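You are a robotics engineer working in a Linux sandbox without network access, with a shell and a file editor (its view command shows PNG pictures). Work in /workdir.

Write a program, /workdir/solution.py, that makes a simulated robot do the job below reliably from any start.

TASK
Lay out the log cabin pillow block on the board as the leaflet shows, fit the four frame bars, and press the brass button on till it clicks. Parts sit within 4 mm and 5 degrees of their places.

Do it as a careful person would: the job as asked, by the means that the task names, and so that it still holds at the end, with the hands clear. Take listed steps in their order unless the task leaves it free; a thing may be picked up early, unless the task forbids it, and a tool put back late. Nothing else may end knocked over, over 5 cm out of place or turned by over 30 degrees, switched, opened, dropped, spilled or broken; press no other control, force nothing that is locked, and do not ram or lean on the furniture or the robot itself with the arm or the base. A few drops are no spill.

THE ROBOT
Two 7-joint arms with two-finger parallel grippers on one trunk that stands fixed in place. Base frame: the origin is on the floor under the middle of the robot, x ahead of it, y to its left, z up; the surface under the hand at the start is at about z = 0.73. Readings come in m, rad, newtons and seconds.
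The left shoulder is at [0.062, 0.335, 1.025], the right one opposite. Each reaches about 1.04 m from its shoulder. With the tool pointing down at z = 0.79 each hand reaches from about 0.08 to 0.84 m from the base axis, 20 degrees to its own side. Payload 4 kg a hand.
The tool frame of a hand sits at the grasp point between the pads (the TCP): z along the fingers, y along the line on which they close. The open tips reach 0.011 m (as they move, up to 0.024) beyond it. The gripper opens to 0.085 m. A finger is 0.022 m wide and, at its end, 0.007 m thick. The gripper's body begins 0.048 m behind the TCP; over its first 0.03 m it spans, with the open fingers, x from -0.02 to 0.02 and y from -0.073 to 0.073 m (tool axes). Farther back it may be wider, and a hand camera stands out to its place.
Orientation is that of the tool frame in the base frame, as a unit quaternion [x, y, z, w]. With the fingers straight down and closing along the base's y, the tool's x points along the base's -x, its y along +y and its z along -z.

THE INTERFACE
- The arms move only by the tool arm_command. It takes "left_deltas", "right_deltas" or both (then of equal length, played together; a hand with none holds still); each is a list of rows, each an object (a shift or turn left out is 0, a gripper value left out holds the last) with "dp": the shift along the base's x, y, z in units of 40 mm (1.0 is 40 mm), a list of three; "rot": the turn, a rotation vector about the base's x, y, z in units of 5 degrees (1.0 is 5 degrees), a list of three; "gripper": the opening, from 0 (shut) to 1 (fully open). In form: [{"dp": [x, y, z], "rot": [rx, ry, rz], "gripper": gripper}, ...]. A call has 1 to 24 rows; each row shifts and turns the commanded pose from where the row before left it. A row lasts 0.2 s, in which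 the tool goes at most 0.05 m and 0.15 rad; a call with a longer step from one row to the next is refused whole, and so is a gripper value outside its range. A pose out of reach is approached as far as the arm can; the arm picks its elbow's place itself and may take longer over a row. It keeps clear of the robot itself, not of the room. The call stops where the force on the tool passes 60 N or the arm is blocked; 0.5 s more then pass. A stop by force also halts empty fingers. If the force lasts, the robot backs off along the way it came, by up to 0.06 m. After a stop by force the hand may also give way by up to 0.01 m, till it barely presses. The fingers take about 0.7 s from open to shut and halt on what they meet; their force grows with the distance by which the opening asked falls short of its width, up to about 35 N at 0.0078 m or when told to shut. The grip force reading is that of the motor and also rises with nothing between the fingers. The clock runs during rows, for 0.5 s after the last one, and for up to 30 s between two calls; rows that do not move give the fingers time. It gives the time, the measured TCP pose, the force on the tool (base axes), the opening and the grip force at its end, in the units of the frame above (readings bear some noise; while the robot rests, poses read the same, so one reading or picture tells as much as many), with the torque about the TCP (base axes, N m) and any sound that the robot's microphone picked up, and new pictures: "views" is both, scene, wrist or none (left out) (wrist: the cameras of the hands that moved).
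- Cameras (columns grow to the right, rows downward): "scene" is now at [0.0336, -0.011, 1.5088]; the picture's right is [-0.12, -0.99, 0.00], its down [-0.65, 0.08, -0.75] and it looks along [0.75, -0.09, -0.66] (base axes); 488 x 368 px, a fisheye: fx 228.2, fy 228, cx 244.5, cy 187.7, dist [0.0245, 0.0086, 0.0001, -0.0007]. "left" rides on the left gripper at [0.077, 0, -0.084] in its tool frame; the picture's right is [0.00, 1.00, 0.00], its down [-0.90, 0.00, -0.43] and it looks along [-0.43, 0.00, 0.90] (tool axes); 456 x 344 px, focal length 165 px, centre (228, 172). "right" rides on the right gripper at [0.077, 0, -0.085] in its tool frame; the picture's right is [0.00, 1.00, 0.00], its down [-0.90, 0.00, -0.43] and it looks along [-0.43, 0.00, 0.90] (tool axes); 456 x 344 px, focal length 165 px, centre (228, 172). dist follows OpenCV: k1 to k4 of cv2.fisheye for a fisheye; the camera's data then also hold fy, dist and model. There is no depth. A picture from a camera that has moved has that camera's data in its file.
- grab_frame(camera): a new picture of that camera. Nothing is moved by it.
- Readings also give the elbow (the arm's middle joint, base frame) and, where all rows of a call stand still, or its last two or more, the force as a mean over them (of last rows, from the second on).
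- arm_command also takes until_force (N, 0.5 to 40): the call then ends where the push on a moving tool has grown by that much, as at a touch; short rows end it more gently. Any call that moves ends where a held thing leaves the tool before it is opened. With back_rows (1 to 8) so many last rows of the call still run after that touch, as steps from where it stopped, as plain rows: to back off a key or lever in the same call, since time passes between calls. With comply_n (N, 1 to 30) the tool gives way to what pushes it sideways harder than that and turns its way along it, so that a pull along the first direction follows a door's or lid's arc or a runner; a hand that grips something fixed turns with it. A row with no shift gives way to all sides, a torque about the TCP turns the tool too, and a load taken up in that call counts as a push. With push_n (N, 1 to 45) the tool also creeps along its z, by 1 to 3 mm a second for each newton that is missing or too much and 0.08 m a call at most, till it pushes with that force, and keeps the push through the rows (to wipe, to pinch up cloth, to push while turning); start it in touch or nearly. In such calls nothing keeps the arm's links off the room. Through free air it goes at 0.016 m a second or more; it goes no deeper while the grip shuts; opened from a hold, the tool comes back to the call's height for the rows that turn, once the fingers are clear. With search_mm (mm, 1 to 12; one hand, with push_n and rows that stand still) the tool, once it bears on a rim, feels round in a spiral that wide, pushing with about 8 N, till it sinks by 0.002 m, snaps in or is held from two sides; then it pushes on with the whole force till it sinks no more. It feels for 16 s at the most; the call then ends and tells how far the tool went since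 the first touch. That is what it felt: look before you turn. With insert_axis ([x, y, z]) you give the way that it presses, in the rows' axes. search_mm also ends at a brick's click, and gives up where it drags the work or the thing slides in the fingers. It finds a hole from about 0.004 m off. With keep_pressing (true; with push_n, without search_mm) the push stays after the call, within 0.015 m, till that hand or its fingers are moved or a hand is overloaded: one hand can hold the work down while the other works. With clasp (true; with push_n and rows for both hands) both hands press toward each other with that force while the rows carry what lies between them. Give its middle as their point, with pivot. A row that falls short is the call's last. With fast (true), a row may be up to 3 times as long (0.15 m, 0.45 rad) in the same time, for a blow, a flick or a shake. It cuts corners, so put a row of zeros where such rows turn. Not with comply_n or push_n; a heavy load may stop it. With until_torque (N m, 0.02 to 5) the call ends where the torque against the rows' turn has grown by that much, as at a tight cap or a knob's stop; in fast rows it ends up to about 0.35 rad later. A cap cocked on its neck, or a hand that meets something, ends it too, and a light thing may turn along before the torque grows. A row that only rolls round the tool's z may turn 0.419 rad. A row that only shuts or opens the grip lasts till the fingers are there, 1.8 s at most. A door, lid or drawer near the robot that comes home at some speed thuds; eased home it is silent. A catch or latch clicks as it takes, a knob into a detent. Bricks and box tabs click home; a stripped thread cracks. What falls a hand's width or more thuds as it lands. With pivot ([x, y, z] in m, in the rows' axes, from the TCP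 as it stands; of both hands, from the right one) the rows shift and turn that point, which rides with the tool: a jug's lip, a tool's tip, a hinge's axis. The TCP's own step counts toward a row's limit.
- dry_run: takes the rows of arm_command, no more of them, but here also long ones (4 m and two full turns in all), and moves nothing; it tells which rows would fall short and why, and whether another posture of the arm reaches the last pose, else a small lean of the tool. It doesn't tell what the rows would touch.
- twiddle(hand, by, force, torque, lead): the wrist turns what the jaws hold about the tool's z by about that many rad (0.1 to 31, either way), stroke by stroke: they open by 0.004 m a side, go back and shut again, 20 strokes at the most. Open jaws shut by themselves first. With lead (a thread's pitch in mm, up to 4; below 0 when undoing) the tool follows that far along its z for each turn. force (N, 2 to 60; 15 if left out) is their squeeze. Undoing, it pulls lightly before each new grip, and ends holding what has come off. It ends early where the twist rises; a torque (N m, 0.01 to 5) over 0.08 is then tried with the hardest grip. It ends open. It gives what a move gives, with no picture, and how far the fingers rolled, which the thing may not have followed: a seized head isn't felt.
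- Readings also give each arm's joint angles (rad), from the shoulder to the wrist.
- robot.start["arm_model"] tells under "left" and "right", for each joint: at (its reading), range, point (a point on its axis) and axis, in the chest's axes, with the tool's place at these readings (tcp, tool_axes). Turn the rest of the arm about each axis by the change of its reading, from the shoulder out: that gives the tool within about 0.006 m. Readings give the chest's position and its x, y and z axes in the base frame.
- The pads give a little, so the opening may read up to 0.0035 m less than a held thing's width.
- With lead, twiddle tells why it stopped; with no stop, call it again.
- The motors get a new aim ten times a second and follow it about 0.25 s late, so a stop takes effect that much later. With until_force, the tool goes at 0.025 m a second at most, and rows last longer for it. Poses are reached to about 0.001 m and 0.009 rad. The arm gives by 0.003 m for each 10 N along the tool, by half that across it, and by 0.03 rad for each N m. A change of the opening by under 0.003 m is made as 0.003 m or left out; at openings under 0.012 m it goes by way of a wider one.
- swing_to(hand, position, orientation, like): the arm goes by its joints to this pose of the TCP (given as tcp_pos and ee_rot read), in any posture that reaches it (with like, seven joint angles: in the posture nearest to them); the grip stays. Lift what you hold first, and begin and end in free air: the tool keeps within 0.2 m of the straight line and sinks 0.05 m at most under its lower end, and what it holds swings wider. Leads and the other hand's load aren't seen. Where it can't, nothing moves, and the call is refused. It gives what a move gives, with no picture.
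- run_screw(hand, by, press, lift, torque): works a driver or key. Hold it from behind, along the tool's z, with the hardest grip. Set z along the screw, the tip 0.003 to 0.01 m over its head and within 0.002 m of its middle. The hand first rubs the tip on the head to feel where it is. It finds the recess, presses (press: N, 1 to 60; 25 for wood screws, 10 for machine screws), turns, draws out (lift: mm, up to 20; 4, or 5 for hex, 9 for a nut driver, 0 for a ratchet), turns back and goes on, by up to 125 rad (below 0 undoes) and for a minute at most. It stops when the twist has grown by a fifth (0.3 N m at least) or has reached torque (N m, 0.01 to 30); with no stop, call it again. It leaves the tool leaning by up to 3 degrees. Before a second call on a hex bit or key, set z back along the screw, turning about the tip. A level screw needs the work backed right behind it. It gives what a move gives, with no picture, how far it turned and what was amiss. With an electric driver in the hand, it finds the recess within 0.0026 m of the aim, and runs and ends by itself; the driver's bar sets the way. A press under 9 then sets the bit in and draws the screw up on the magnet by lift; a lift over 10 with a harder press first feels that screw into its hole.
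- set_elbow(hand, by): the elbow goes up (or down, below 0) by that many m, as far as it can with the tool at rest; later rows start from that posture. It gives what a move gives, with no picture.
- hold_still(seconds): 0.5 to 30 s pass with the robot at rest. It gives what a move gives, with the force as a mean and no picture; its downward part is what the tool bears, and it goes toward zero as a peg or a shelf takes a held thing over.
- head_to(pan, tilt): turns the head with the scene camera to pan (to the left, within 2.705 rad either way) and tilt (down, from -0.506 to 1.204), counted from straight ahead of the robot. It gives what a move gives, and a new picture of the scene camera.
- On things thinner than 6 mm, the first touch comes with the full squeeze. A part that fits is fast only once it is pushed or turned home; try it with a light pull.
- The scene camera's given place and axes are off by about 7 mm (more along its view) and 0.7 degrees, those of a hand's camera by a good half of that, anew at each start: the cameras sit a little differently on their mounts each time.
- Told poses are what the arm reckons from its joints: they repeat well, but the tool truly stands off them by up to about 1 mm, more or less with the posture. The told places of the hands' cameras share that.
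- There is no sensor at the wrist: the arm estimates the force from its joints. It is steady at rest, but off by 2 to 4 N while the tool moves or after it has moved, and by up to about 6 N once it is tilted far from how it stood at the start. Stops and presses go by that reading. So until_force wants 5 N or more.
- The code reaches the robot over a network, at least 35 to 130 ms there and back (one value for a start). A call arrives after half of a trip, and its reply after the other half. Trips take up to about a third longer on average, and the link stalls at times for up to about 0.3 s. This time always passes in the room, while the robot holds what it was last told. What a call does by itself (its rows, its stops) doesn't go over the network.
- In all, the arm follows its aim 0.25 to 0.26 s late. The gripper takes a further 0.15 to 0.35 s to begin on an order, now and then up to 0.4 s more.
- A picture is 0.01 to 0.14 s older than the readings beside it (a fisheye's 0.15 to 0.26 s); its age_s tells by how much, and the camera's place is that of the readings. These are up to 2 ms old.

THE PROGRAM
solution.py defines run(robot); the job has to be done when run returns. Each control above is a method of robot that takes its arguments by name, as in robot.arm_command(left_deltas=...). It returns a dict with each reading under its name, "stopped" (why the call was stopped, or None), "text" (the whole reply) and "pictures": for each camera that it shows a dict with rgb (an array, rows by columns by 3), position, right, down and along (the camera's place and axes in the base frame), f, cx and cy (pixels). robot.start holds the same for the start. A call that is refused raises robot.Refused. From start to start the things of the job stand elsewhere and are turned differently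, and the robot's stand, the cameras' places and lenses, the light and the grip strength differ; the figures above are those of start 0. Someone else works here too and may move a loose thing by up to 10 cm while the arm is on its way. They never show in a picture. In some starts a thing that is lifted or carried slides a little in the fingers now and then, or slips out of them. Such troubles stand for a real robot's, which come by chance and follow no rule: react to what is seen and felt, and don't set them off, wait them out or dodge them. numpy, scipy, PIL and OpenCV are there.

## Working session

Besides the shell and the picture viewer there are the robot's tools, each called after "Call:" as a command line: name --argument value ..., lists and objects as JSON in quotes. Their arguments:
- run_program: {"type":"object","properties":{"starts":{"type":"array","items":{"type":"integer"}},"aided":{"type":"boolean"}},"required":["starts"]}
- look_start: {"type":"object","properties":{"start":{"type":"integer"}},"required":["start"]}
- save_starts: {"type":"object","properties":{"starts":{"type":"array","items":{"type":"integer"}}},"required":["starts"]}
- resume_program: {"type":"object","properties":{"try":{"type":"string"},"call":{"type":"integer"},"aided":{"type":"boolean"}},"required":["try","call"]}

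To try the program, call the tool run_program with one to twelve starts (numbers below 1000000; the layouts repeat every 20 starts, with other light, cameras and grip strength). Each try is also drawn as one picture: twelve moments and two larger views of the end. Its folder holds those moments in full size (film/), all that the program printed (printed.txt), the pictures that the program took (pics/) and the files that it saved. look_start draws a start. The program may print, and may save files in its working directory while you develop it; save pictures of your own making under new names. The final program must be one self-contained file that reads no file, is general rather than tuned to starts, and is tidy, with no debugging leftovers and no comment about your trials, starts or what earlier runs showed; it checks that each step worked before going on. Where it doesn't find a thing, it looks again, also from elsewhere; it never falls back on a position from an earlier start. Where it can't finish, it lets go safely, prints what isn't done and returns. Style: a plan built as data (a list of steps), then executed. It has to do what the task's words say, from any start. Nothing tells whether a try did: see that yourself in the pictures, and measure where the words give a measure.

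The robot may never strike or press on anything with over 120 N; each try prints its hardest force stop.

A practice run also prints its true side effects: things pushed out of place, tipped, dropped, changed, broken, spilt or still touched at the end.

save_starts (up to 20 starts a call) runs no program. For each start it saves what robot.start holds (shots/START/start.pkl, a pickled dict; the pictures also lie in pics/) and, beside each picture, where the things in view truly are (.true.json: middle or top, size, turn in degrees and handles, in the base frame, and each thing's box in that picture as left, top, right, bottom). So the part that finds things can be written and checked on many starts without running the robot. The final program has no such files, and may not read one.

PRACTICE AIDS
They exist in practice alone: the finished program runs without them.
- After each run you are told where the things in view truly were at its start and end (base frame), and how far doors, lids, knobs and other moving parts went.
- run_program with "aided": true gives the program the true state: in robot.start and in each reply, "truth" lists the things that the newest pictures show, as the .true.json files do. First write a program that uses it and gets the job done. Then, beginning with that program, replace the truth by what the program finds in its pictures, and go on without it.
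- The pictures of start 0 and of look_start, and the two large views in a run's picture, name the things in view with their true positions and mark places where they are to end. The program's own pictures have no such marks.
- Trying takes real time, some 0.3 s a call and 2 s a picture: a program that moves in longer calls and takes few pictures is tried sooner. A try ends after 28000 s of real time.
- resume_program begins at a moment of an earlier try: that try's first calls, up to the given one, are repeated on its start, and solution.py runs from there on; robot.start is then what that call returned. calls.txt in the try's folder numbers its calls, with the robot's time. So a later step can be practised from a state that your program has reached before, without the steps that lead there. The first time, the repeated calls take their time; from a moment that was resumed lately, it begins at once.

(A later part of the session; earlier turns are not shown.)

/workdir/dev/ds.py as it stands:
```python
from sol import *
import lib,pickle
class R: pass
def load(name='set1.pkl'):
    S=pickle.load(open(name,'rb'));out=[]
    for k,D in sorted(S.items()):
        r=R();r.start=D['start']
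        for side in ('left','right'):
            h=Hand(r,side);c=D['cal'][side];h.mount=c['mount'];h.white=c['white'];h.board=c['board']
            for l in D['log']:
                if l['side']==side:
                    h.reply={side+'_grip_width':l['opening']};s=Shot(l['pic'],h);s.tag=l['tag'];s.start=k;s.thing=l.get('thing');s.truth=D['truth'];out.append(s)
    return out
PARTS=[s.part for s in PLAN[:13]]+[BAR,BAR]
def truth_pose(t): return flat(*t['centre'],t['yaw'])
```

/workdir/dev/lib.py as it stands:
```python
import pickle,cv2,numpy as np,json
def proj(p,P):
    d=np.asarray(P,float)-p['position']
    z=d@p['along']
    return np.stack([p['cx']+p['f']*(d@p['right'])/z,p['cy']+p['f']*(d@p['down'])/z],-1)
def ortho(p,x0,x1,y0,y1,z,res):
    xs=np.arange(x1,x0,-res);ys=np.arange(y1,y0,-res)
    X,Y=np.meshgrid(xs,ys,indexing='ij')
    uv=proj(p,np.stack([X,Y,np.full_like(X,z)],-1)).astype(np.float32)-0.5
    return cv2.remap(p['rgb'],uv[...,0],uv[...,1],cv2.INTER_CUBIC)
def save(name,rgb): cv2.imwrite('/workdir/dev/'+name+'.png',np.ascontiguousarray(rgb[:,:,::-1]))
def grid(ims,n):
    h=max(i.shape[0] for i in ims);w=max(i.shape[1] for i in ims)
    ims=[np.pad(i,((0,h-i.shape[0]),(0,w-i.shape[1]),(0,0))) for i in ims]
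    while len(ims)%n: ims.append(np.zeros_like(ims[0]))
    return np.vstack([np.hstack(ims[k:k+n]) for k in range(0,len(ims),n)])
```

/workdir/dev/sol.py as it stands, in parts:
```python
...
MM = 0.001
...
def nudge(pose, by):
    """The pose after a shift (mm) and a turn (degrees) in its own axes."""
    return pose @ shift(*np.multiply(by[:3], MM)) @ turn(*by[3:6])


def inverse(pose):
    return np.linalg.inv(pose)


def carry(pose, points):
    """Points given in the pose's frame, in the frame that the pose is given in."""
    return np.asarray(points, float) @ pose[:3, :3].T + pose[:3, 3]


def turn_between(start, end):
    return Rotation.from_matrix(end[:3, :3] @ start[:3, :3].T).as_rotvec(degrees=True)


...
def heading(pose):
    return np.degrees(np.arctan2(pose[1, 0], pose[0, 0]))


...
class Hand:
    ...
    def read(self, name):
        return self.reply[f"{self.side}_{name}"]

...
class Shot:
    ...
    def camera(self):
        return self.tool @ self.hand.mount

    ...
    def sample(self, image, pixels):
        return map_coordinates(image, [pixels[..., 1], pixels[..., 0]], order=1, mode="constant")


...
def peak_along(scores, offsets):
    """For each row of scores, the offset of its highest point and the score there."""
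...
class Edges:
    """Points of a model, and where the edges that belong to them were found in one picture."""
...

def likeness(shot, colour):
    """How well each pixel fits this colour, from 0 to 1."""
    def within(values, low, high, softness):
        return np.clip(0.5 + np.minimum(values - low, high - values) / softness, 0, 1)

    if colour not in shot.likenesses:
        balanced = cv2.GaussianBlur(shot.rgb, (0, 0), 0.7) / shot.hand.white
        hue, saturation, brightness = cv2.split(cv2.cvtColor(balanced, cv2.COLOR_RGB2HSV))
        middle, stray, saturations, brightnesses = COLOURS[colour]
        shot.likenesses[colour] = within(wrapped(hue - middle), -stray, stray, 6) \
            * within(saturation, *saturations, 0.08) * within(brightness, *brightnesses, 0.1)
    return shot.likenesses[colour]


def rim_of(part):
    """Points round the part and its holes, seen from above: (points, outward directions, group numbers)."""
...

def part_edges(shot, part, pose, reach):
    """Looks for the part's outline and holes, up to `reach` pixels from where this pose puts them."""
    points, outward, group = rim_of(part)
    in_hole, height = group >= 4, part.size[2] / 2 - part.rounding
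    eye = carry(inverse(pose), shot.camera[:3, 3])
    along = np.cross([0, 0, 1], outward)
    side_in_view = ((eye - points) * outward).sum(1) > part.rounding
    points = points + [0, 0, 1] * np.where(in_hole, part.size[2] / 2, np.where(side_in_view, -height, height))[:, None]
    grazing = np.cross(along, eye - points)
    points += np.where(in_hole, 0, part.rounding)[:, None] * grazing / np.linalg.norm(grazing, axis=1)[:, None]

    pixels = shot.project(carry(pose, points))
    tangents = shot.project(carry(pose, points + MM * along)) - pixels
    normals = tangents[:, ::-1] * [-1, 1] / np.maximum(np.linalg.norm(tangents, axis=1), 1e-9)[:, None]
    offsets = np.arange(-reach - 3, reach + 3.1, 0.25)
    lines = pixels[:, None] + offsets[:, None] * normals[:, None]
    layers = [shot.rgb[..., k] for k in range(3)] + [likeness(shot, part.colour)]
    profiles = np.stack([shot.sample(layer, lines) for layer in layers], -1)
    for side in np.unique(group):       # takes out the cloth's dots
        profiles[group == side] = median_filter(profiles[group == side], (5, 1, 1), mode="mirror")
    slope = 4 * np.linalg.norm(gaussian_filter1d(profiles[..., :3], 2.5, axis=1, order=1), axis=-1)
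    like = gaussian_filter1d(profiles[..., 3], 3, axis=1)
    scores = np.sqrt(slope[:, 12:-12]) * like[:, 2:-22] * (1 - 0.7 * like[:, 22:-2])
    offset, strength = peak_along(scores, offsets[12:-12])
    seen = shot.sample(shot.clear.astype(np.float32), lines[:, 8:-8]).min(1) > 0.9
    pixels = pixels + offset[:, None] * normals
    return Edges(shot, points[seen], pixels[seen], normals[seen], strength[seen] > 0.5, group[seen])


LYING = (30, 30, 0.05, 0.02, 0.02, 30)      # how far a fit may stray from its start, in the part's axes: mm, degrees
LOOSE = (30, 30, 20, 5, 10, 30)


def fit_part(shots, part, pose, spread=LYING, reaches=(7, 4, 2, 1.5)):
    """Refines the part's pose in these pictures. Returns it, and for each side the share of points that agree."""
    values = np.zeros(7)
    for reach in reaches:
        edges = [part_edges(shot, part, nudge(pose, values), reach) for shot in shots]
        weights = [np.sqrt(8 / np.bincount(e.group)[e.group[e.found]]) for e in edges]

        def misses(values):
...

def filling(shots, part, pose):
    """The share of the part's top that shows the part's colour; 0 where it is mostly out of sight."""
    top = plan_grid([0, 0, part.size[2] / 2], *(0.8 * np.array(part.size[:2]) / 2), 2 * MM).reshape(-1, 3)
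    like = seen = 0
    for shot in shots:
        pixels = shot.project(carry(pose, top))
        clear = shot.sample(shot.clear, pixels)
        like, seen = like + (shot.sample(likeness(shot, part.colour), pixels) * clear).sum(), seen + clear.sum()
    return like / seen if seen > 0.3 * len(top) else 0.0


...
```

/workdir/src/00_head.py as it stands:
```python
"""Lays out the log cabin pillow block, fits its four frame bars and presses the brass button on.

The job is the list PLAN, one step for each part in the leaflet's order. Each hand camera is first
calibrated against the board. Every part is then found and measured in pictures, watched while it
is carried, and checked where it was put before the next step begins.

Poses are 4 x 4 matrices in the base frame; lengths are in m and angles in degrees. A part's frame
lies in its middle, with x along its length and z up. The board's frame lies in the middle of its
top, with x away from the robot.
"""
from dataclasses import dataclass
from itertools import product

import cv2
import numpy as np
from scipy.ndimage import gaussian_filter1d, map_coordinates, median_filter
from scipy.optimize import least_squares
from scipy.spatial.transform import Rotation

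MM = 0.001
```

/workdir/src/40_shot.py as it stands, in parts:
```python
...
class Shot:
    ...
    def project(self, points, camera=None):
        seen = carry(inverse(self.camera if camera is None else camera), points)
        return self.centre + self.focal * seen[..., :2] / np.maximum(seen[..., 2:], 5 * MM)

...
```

```bash
cd /workdir/dev; cat >> ds.py <<'E'
def draw(s,part,P,k=4,box=None,reach=1.5):
    e=part_edges(s,part,P,reach)
    im=cv2.resize(s.rgb.astype(np.uint8),None,fx=k,fy=k,interpolation=cv2.INTER_CUBIC)
    m=s.project(carry(P,e.points))
    for a,b,f in zip(m,e.pixels,e.found):
        cv2.circle(im,tuple(((a+.5)*k-.5).round().astype(int)),1,(255,0,255),-1)
        if f: cv2.circle(im,tuple(((b+.5)*k-.5).round().astype(int)),1,(0,255,0),-1)
    if len(m)==0: return im[:10,:10]
    lo=np.maximum(m.min(0)-10,0).astype(int)*k;hi=(m.max(0)+10).astype(int)*k
    return im[lo[1]:hi[1],lo[0]:hi[0]]
def row(ims):
    h=max(i.shape[0] for i in ims)
    return np.hstack([np.pad(i,((0,h-i.shape[0]),(0,4),(0,0))) for i in ims])
E
cat > v4.py <<'E'
from ds import *
S=load();rng=np.random.default_rng(0)
ims=[];R=[]
for i,s in enumerate(S):
    if s.tag!='hover': continue
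    k=[t['centre'] for t in s.truth[1:]].index(s.thing['centre']);part=PARTS[k];T=truth_pose(s.thing)
    T[2,3]+=s.hand.board[2,3]-0.742
    r=[]
    for sh in ([s],[S[i+1]],[s,S[i+1]]):
        P0=nudge(T,[rng.uniform(-4,4),rng.uniform(-3,3),0,0,0,rng.uniform(-2,2)])
        P,sup,b=fit_part(sh,part,P0,LYING if len(sh)==1 else LOOSE)
        d=inverse(T)@P;r.append((d[:3,3]*1000*np.sign((inverse(T)@s.tool)[0,0]),heading(d),sup,b,turn_between(np.eye(4),d)))
        if len(sh)==1 and len(R)%7==0: ims.append(draw(sh[0],part,P,3))
    R.append([*(r[0][0]-r[1][0])[:2],r[0][1]-r[1][1],*r[0][0][:2],r[0][3],r[1][3],r[2][0][2],*r[2][4][:2],np.nanmin(r[0][2]),np.nanmin(r[1][2])])
    if abs(R[-1][0])>1 or min(R[-1][-2:])<0.5: print(s.start,part.name,np.round(R[-1],1),r[0][2].round(1),r[1][2].round(1))
R=np.array(R);print(R.mean(0).round(2),R.std(0).round(2),sep='\n')
lib.save('t',row(ims[:14]))
E
python3 v4.py
```

```text
1 long pink strip [ 0.9 -0.4 -0.   0.3 -2.  -0.5 -0.5  0.1  1.6 -1.8  0.   0. ] [ 1.  1.  0.  1. nan nan] [ 1.  1.  0.  1. nan nan]
1 long teal strip [-1.3  0.1 -0.4 -2.  -1.  -0.7 -0.5  3.  -0.6 -2.3  0.   0.9] [ 0.  1.  1.  1. nan nan] [1.  0.9 1.  1.  nan nan]
2 short white strip [ 0.6 -0.2 -0.1  0.7 -1.1 -0.2  0.  -3.1 -0.1  3.3  1.   0.3] [ 1.  1.  1.  1. nan nan] [1.  0.3 1.  0.8 nan nan]
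3 short white strip [ 0.2 -0.1 -0.1 -0.2  0.8 -0.2 -0.1 -1.2 -0.4  1.8  1.   0.5] [ 1.  1.  1.  1. nan nan] [1.  0.5 1.  0.8 nan nan]
3 short pink strip [ 2.   0.1  0.  -0.7  0.8 -0.3 -0.4 -0.4 -0.1 -2.1  0.8  0. ] [0.8 1.  1.  1.  nan nan] [ 1.  1.  0.  1. nan nan]
3 long teal strip [-1.  -0.2  0.2 -0.4  0.4 -0.7 -0.4  1.5 -1.3 -1.7  0.3  0.9] [0.3 1.  1.  1.  nan nan] [1.  1.  1.  0.9 nan nan]
3 short blue strip [-1.4 -0.3  0.3 -0.3  0.3 -0.6 -0.6  3.5  0.3 -3.   0.9  0.9] [1.  1.  1.  0.9 nan nan] [1.  0.9 1.  0.9 nan nan]
5 frame bar [-0.   0.4 -0.1  1.9 -0.2  0.4  0.1 -1.1  2.9 -1.   0.   0.3] [0.  1.  1.  0.8 0.4 0.3] [nan 1.  0.8 0.9 0.3 0.3]
5 long teal strip [-1.7  0.1 -0.  -1.4  0.  -0.6 -0.3  4.7 -1.1 -4.7  0.8  1. ] [0.8 0.9 1.  0.9 nan nan] [ 1.  1.  1.  1. nan nan]
7 short green strip [-1.3  0.2 -0.3 -0.2  0.6 -0.  -0.2 -0.3  0.1 -2.1  0.3  0.5] [1.  1.  0.3 1.  nan nan] [1.  1.  1.  0.5 nan nan]
10 long pink strip [ 1.  -0.   0.1  0.2 -0.  -0.4 -0.5 -0.   0.3 -1.1  1.   1. ] [ 1.  1.  1.  1. nan nan] [ 1.  1.  1.  1. nan nan]
14 long yellow strip [ 1.  -0.2 -0.2 -2.3 -0.5 -0.3 -0.7 -1.8 -0.4 -5.2  0.2  0. ] [1.  1.  0.2 1.  nan nan] [ 1.  1.  0.  1. nan nan]
14 short yellow strip [ -2.3  -0.1  -0.1  -2.8  -0.5  -0.6  -0.7   2.3  -0.2 -13.1   0.    0.6] [ 1.  1.  0.  1. nan nan] [0.6 1.  1.  1.  nan nan]
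14 short green strip [-0.3  0.3 -0.   0.3 -0.3 -0.3 -0.4  1.9 -0.3 -2.8  0.9  0. ] [1.  1.  1.  0.9 nan nan] [0.  0.9 1.  0.7 nan nan]
16 long yellow strip [ 0.8 -0.1 -0.4 -2.8 -0.1 -0.2 -0.4 -0.6 -0.  -6.7  1.   0. ] [ 1.  1.  1.  1. nan nan] [ 1.  1.  0.  1. nan nan]
16 short pink strip [-1.3 -0.  -0.1 -0.6 -0.1 -0.3 -0.1  0.5 -0.2 -0.3  1.   1. ] [ 1.  1.  1.  1. nan nan] [ 1.  1.  1.  1. nan nan]
16 long teal strip [-1.2  0.1  0.1 -1.  -0.4 -0.6 -0.4  1.5  0.6 -1.1  0.   1. ] [ 0.  1.  1.  1. nan nan] [ 1.  1.  1.  1. nan nan]
18 short pink strip [-1.2 -0.2 -0.1 -1.7 -0.9 -0.5 -0.4 -0.2  0.1 -1.9  0.4  1. ] [1.  1.  0.4 1.  nan nan] [ 1.  1.  1.  1. nan nan]
18 long teal strip [-1.2  0.1 -0.  -0.9 -0.3 -0.5 -0.5  3.9 -0.6 -1.3  0.2  0.9] [0.2 1.  1.  1.  nan nan] [1.  1.  0.9 0.9 nan nan]
[-0.13  0.01 -0.03 -0.16 -0.29 -0.25 -0.28  0.6   0.08 -1.2   0.78  0.79]
[0.76 0.25 0.2  0.98 0.75 0.25 0.21 1.95 0.99 2.51 0.31 0.29]
```

View /workdir/dev/t.png

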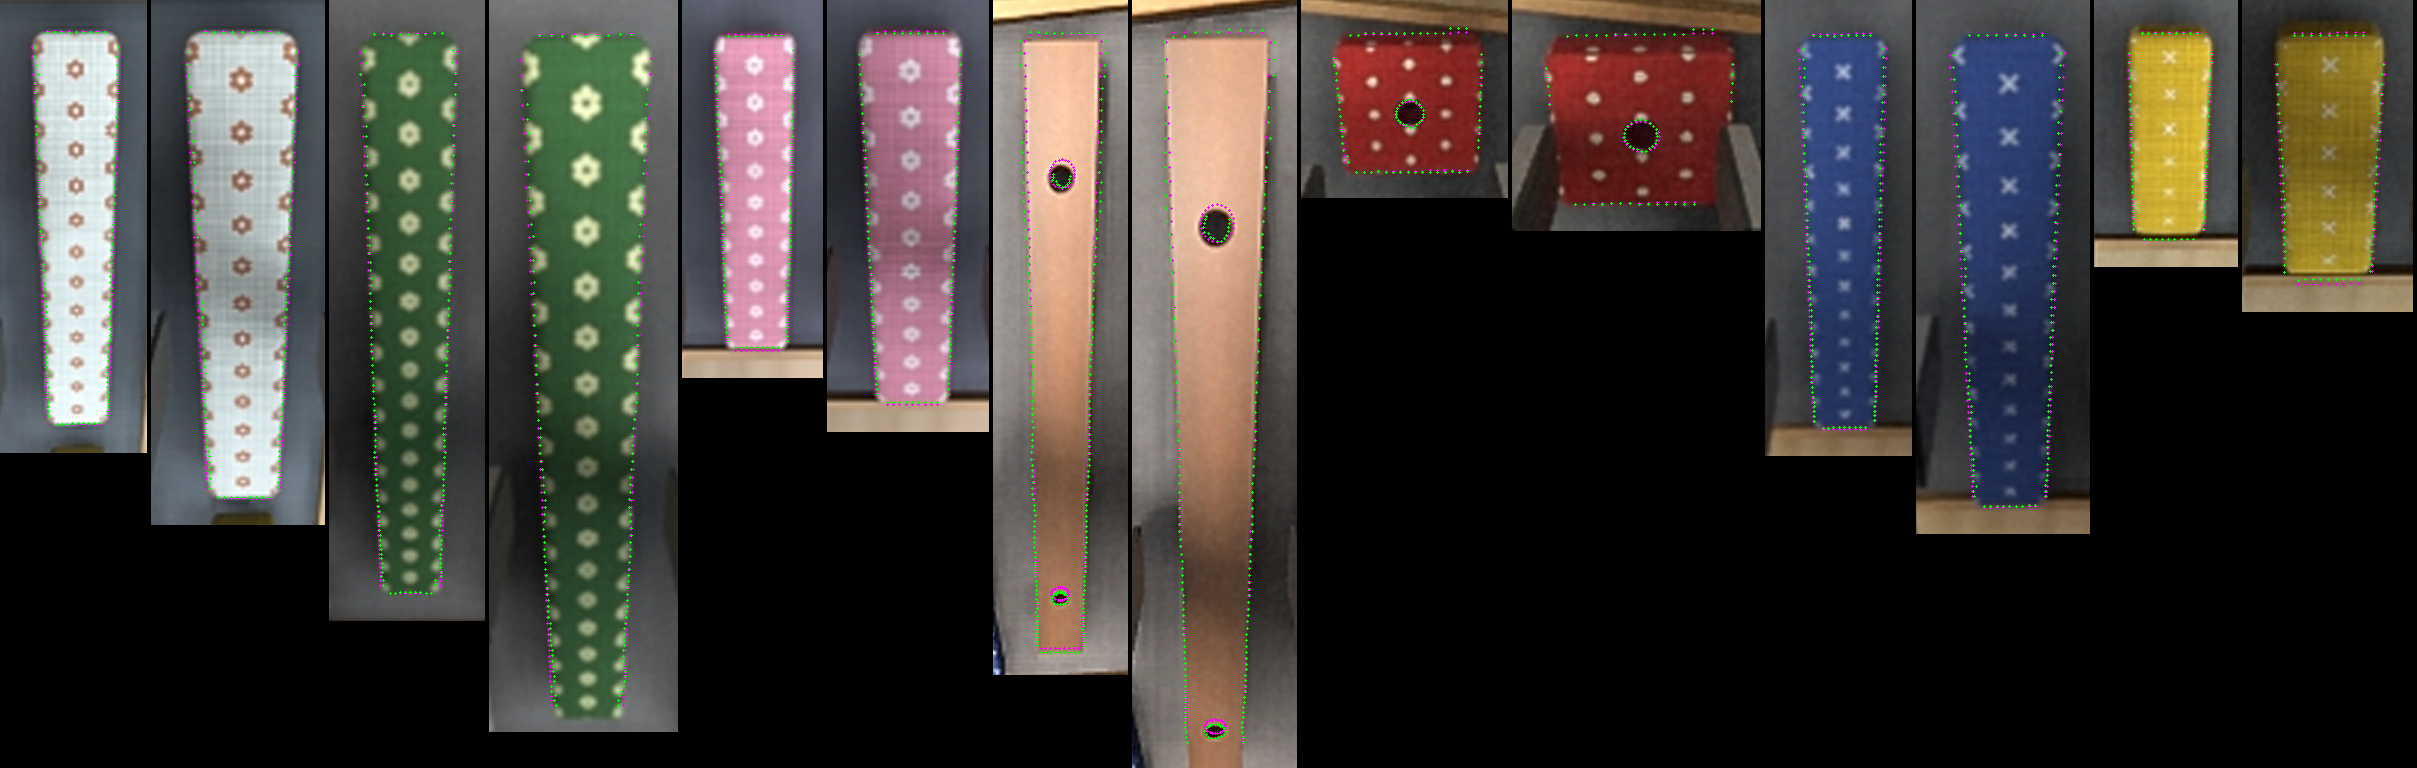

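```bash
cd /workdir; python3 - <<'E'
p='/workdir/src/60_parts.py';s=open(p).read()
a=s.index('def part_edges');b=s.index('def filling')
s=s[:a]+'''def part_edges(shot, part, pose, reach):
    """Looks for the edges of the part's top, up to `reach` pixels from where this pose puts them.

    An edge is the first step away from the colour that the top has beside it. It counts for less
    where the face below it shows, since that face may be as bright as the top.
    """
    def pixels_of(points):
        return shot.project(carry(pose, points))

    def colours_at(pixels):
        colours = np.stack([shot.sample(shot.rgb[..., k], pixels) for k in range(3)], -1)
        for side in np.unique(group):       # takes out the cloth's dots
            colours[group == side] = median_filter(colours[group == side], (5, 1, 1), mode="mirror")
        return colours

    rim, outward, group = rim_of(part)
    rounding = np.where(group < 4, part.rounding, 0)[:, None]
    top = rim + [0, 0, part.size[2] / 2]
    along = np.cross([0, 0, 1], outward)
    grazing = np.cross(along, carry(inverse(pose), shot.camera[:3, 3]) - top)
    grazing = np.where(grazing[:, 2:] > 0, grazing, outward + [0, 0, 0.3])
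    points = top + rounding * (grazing / np.linalg.norm(grazing, axis=1)[:, None] - [0, 0, 1])
    pixels = pixels_of(points)
    tangents = pixels_of(points + MM * along) - pixels
    normals = tangents[:, ::-1] * [-1, 1] / np.maximum(np.linalg.norm(tangents, axis=1), 1e-9)[:, None]
    face = ((pixels_of(points - [0, 0, 1] * (part.size[2] - 2 * rounding)) - pixels) * normals).sum(1).clip(0) * (group < 4)

    offsets = np.arange(-reach - 3, reach + 3.1, 0.25)
    lines = pixels[:, None] + offsets[:, None] * normals[:, None]
    inside = colours_at(pixels_of(top - outward * (5.5 * MM - rounding))[:, None])
    apart = np.linalg.norm(colours_at(lines) - inside, axis=-1)
    slope = 4 * gaussian_filter1d(apart, 2, axis=1, order=1)[:, 12:-12]
    first = np.clip(1.4 - 2 * apart[:, 4:-20] / np.maximum(apart[:, 20:-4], 1), 0, 1)
    offset, strength = peak_along(slope * first, offsets[12:-12])
    seen = shot.sample(shot.clear.astype(np.float32), lines[:, 8:-8]).min(1) > 0.9
    weight = (strength > 4) * np.minimum(1, 8 / np.bincount(group, seen).clip(1)[group]) / (1 + face.clip(0, 3) ** 2)
    pixels = pixels + offset[:, None] * normals
    return Edges(shot, points[seen], pixels[seen], normals[seen], weight[seen], group[seen])


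LYING = (30, 30, 0.05, 0.02, 0.02, 30)      # how far a fit may stray from its start, in the part's axes: mm, degrees
LOOSE = (30, 30, 20, 5, 10, 30)


def fit_part(shots, part, pose, spread=LYING, reaches=(7, 4, 2, 1.5)):
    """Refines the part's pose in these pictures. Returns it, and for each side the share of points that agree."""
    values, spread = np.zeros(7), np.array([*spread, 0.3])      # the last value: pixels by which edges seem drawn in
    for reach in reaches:
        edges = [part_edges(shot, part, nudge(pose, values), reach) for shot in shots]

        def misses(values):
            return np.concatenate([e.misses(nudge(pose, values)) - values[6] for e in edges])

        slopes = np.column_stack([misses(values + 0.01 * unit) - misses(values) for unit in np.eye(7)]) / 0.01
        for _ in range(6):
            miss = misses(values)
            weights = np.concatenate([e.found for e in edges]) / (1 + (3 * miss / reach) ** 2)
            values = values - np.linalg.solve(slopes.T * weights @ slopes + np.diag(0.25 / spread ** 2),
                                              slopes.T * weights @ miss + 0.25 * values / spread ** 2)
    pose = nudge(pose, values)
    seen = sum(np.bincount(e.group, minlength=6) for e in edges)
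    agreed = sum(np.bincount(e.group[(e.found > 0) & (np.abs(e.misses(pose)) < 1.2)], minlength=6) for e in edges)
    return pose, np.where(seen >= 4, agreed / np.maximum(seen, 1), np.nan), values[6]


'''+s[b:]
open(p,'w').write(s)
E
cat src/[0-6]*.py > dev/sol.py; cd dev; python3 v4.py
```

```text
1 long teal strip [-15.8  -0.   -0.4 -16.1  -1.    0.4   0.6   2.7   2.4  -1.8   0.    0.9] [1.  0.9 0.  0.8 nan nan] [1.  0.9 1.  0.9 nan nan]
2 long green strip [-0.3  0.2  0.2  0.1  1.4  0.3  0.4  4.2  0.2  8.7  0.1  0. ] [0.4 0.1 1.  0.9 nan nan] [ 1.  0. nan  1. nan nan]
2 short green strip [-5.3  0.6 -0.1 -5.3 -2.7  0.6 -0.4  5.2  0.2 -7.   0.1  0. ] [1.  0.1 0.2 0.8 nan nan] [1.  0.  0.6 0.9 nan nan]
3 long blue strip [-0.4 -0.4  0.3 -0.   0.3  0.7  0.4  4.2  0.9 -3.4  0.4  0.8] [1.  1.  1.  0.4 nan nan] [1.  1.  1.  0.8 nan nan]
3 long teal strip [13.  -0.4  0.4  1.   0.6  0.5  0.6  1.3  0.2 -1.4  0.8  0.2] [1.  1.  1.  0.8 nan nan] [1.  0.8 0.2 0.8 nan nan]
3 short blue strip [ 1.6 -0.4  0.5  0.1  0.5  0.4  0.5  6.8  0.4 -5.   0.8  0. ] [1.  1.  1.  0.8 nan nan] [1.  0.9 0.  0.6 nan nan]
5 long green strip [ 0.5  0.8  0.4  1.6  1.8  0.5  0.6 -4.4 -0.2  4.1  0.   0.2] [1.  0.  1.  0.9 nan nan] [0.7 0.2 1.  0.4 nan nan]
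7 long teal strip [ 1.3  0.6 -0.3  0.6  0.8  0.4  0.4  0.2  0.4 -1.7  0.8  0. ] [1.  0.9 1.  0.8 nan nan] [1.  0.9 0.  0.7 nan nan]
7 short green strip [-0.6 -2.2 -1.1 -0.1 -2.2 -0.5 -0.1  1.6 -0.3 -4.4  0.   0.3] [1.  0.  0.3 1.  nan nan] [0.3 0.3 1.  0.5 nan nan]
10 long blue strip [ 0.2 -0.  -0.4 -0.3  0.4  0.6  0.3  3.8  0.4 -2.9  0.8  0.5] [1.  1.  1.  0.8 nan nan] [1.  1.  1.  0.5 nan nan]
14 long green strip [ 0.1  0.2 -0.3 -0.2  1.4  0.4  0.8  1.5 -0.4  5.5  0.   0. ] [ 1.  0.  1.  1. nan nan] [0.9 0.  1.  0.8 nan nan]
14 short green strip [ -6.6  -0.3  -1.2  -7.   -1.    0.9  -0.5   7.6  -0.7 -11.7   0.    0.3] [1.  0.2 0.  0.6 nan nan] [0.3 0.4 0.8 0.4 nan nan]
16 short teal strip [ 1.4  0.4 -0.2  1.2 -0.1  0.5  0.4 -0.1  1.6 -1.5  1.   0.8] [ 1.  1.  1.  1. nan nan] [1.  0.9 1.  0.8 nan nan]
18 short blue strip [-0.6  0.   0.2 -0.4  0.1  0.1  0.3  4.4 -3.5 -4.   0.9  0.5] [1.  1.  1.  0.9 nan nan] [1.  0.9 1.  0.5 nan nan]
18 short green strip [ 0.3  5.5 -0.4 -0.1  2.1  0.5 -0.5  6.7 -2.2 -9.8  0.3  0. ] [1.  0.8 0.7 0.3 nan nan] [1.  0.  0.8 1.  nan nan]
18 long teal strip [ 0.1 -0.1  0.1  0.7 -0.5  0.4  0.4  3.9 -1.7 -3.8  0.5  0.3] [1.  1.  1.  0.5 nan nan] [1.  0.9 1.  0.3 nan nan]
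[-0.18  0.07 -0.1  -0.23 -0.22  0.19  0.15  1.28  0.16 -1.05  0.8   0.73]
[2.9  0.81 0.34 2.45 0.98 0.27 0.26 2.43 1.02 3.03 0.31 0.32]
```

View /workdir/dev/t.png

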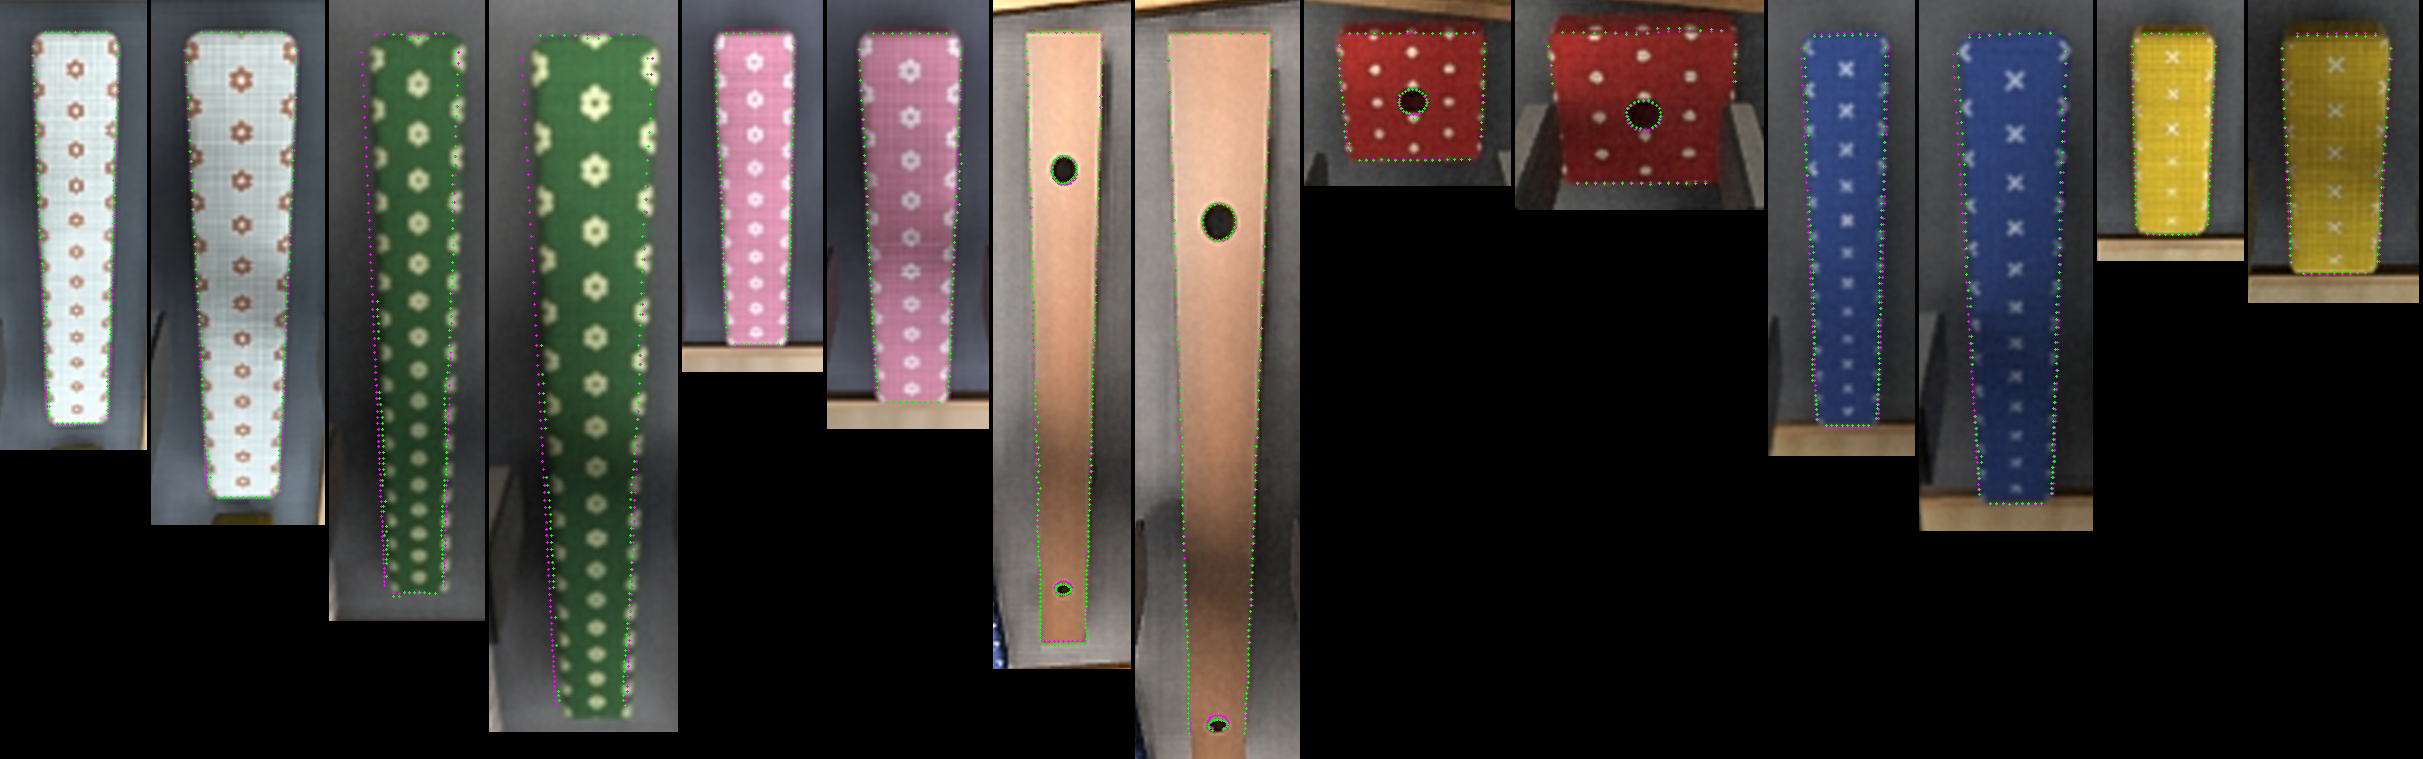

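```bash
cd /workdir; python3 - <<'E'
p='/workdir/src/60_parts.py';s=open(p).read()
s=s.replace('''        colours = np.stack([shot.sample(shot.rgb[..., k], pixels) for k in range(3)], -1)
        for side in np.unique(group):       # takes out the cloth's dots
            colours[group == side] = median_filter(colours[group == side], (5, 1, 1), mode="mirror")
        return colours
''','''        return np.stack([shot.sample(shot.rgb[..., k], pixels) for k in range(3)], -1)

    def without_dots(values, rank):
        return np.concatenate([rank_filter(values[group == side], rank, 7, mode="mirror", axes=0)
                               for side in np.unique(group)])
''')
s=s.replace('''    inside = colours_at(pixels_of(top - outward * (5.5 * MM - rounding))[:, None])
    apart = np.linalg.norm(colours_at(lines) - inside, axis=-1)
''','''    inside = without_dots(colours_at(pixels_of(top - outward * (6.5 * MM - rounding))[:, None]), 3)
    unlike = 1 - shot.sample(likeness(shot, part.colour), lines)
    apart = without_dots(np.linalg.norm(colours_at(lines) - inside, axis=-1) + 25 * (reach - 1.5) * unlike, 1)
''')
open(p,'w').write(s)
E
sed -i 's/median_filter/rank_filter/' src/00_head.py; python3 -c "import scipy,cv2,numpy;print(scipy.__version__,cv2.__version__,numpy.__version__)"
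cat src/[0-6]*.py > dev/sol.py; cd dev; python3 v4.py
```

```text
1.16.1 4.12.0 2.3.5
2 long green strip [ 0.   0.1 -0.5  0.3 -0.2  0.   0.1 -1.6 -0.   2.1  0.5  0.3] [1.  0.5 1.  0.8 nan nan] [1.  0.3 nan 0.6 nan nan]
2 short green strip [ 0.3 -0.1  0.1  0.6 -1.3 -0.3 -0.4  3.  -3.5 -3.9  0.4  0. ] [1.  0.4 1.  0.6 nan nan] [0.  0.4 0.9 0.6 nan nan]
7 long teal strip [ 1.2  0.4 -0.2  0.6  0.4  0.2  0.4  1.3 -0.2 -2.3  0.9  0. ] [1.  0.9 1.  0.9 nan nan] [1.  0.6 0.  0.9 nan nan]
7 short green strip [-0.   0.5 -0.   0.8  0.4 -0.  -0.4  0.1  0.2 -3.   0.   0.2] [0.  0.2 1.  0.8 nan nan] [1.  0.2 1.  1.  nan nan]
14 long green strip [ 0.  -0.8 -0.  -0.2 -1.   0.6  0.8 -2.3  0.6  1.7  0.6  0.3] [1.  0.7 1.  0.6 nan nan] [1.  0.3 1.  0.7 nan nan]
14 short green strip [ 0.1  0.6 -0.2 -0.2  0.   0.5 -0.   0.2 -2.7 -2.   0.4  0. ] [1.  0.4 1.  0.7 nan nan] [0.  0.1 1.  0.9 nan nan]
16 long yellow strip [-0.9 -0.1 -0.3  0.8 -0.2 -0.  -0.  -2.  -0.1 -0.6  1.   0. ] [ 1.  1.  1.  1. nan nan] [ 0.  1.  1.  1. nan nan]
16 short teal strip [ 1.6  0.1 -0.3  1.3 -0.4  0.2  0.4 -0.5  1.8 -0.8  0.8  0.8] [1.  0.8 1.  1.  nan nan] [1.  0.8 1.  0.9 nan nan]
18 short green strip [ 0.8  0.6  0.9  0.5 -0.8 -0.  -0.6  5.5  0.1 -5.9  0.3  0.1] [1.  0.6 1.  0.3 nan nan] [1.  0.1 1.  0.7 nan nan]
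[ 0.09 -0.   -0.04  0.31 -0.39  0.09  0.06  1.08  0.17 -1.04  0.86  0.78]
[0.45 0.28 0.32 0.62 0.74 0.24 0.24 2.61 1.29 2.15 0.22 0.3 ]
```

```bash
cd /workdir/dev; sed -i 's/if len(sh)==1 and len(R)%7==0/if len(sh)==1 and part.colour=="green" and s.start in (2,7,14,18)/' v4.py; python3 v4.py >/dev/null
```

```text
(no output)
```

View /workdir/dev/t.png

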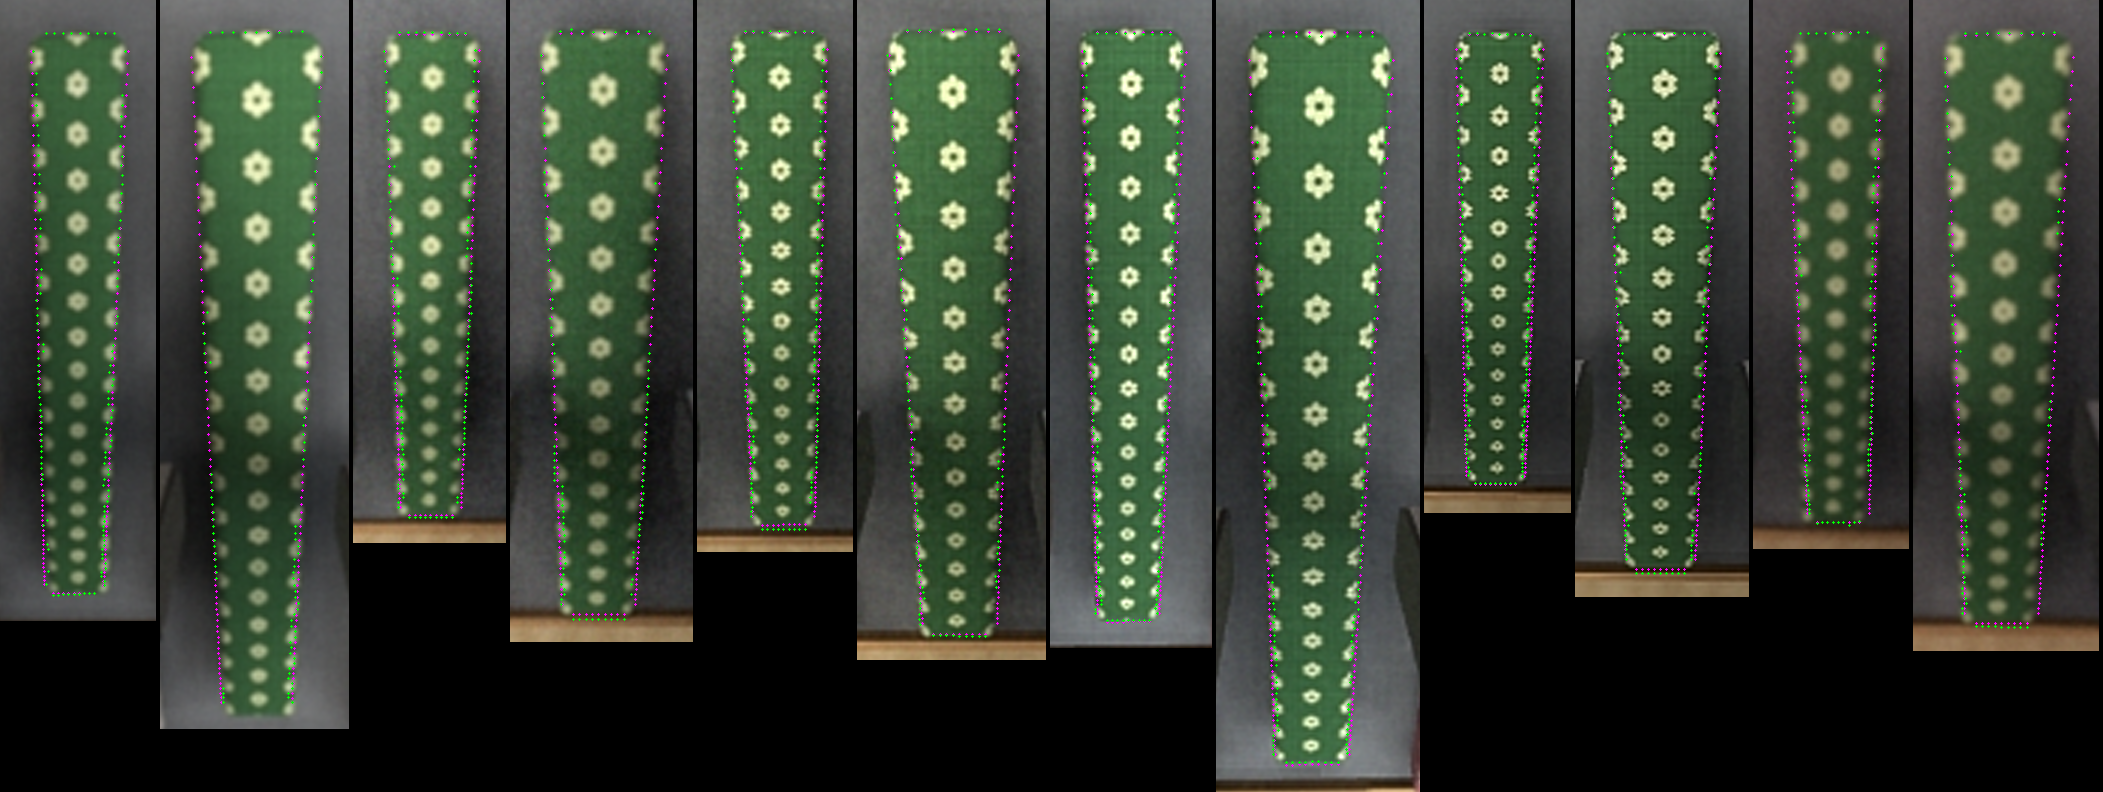

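```bash
cd /workdir; python3 - <<'E'
p='/workdir/src/60_parts.py';s=open(p).read()
s=s.replace('''        return np.stack([shot.sample(shot.rgb[..., k], pixels) for k in range(3)], -1)
''','''        colours = np.stack([shot.sample(shot.rgb[..., k], pixels) for k in range(3)], -1)
        return colours - GREY * colours.mean(-1, keepdims=True)
''')
s=s.replace('''    first = np.clip(1.4 - 2 * apart[:, 4:-20] / np.maximum(apart[:, 20:-4], 1), 0, 1)
''','''    apart -= np.minimum.accumulate(apart, axis=1)
    first = np.clip(1.4 - 2 * apart[:, 4:-20] / np.maximum(apart[:, 20:-4], 1), 0, 1)
''').replace("strength > 4","strength > TH").replace("def likeness","import os;GREY=float(os.environ.get('G',.5));TH=float(os.environ.get('T',2))\ndef likeness")
open(p,'w').write(s)
E
cat src/[0-6]*.py > dev/sol.py; cd dev; for g in 0 0.4 0.6 0.8; do echo G $g; G=$g python3 v4.py | tail -4|cut -c1-150; done
```

```text
G 0
16 short teal strip [ 1.7  0.  -0.2  1.3 -0.4  0.2  0.4 -0.9  1.7 -0.4  0.8  0.8] [1.  0.8 1.  1.  nan nan] [1.  0.8 1.  0.9 nan nan]
18 short green strip [ 0.6 -0.1  0.6  0.5 -0.9  0.1 -0.2  5.4  0.2 -5.8  0.6  0.4] [1.  0.6 1.  0.6 nan nan] [0.8 0.4 1.  0.7 nan nan]
[ 0.12 -0.03 -0.06  0.32 -0.4   0.09  0.06  1.01  0.16 -0.97  0.87  0.79]
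[0.5  0.27 0.32 0.62 0.74 0.24 0.22 2.57 1.27 2.11 0.2  0.29]
G 0.4
14 short green strip [ 0.   0.2 -0.3 -0.  -0.   0.4  0.4  2.5 -0.8 -2.3  0.5  0. ] [1.  0.5 1.  0.9 nan nan] [0.  0.7 1.  0.9 nan nan]
18 short green strip [ 0.2  0.4 -0.5  0.1 -0.2  0.1 -0.   1.8  1.5 -3.   0.6  0.3] [1.  0.8 1.  0.6 nan nan] [1.  0.3 1.  0.8 nan nan]
[ 0.07 -0.05 -0.09  0.33 -0.36  0.1   0.1   0.86  0.26 -0.82  0.89  0.82]
[0.38 0.36 0.43 0.55 0.74 0.24 0.23 1.92 1.13 1.63 0.19 0.27]
G 0.6
12 short pink strip [-0.4  0.  -0.1 -0.2 -1.1 -0.1  0.  -1.3 -0.2  1.9  0.2  1. ] [0.2 1.  1.  1.  nan nan] [ 1.  1.  1.  1. nan nan]
14 short green strip [-0.   0.1 -0.1  0.1 -0.1  0.3  0.4  2.7 -0.8 -2.4  0.5  0. ] [1.  0.5 1.  1.  nan nan] [0.  0.7 1.  1.  nan nan]
[ 0.05 -0.04 -0.08  0.34 -0.32  0.13  0.15  0.78  0.29 -0.72  0.91  0.87]
[0.36 0.34 0.4  0.52 0.74 0.24 0.25 1.57 1.31 1.5  0.19 0.24]
G 0.8
12 short pink strip [-0.5 -0.  -0.1 -0.4 -1.2  0.   0.1 -1.7 -0.8  2.8  0.2  1. ] [0.2 1.  1.  1.  nan nan] [ 1.  1.  1.  1. nan nan]
18 long teal strip [ 0.2 -0.1  0.2  0.7 -0.5  0.4  0.4  2.6 -1.  -2.5  1.   0.4] [ 1.  1.  1.  1. nan nan] [1.  0.9 0.4 0.9 nan nan]
[ 0.07 -0.03 -0.08  0.38 -0.31  0.13  0.16  0.58  0.4  -0.49  0.94  0.88]
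[0.36 0.36 0.39 0.54 0.73 0.24 0.25 1.43 1.71 1.54 0.16 0.23]
```

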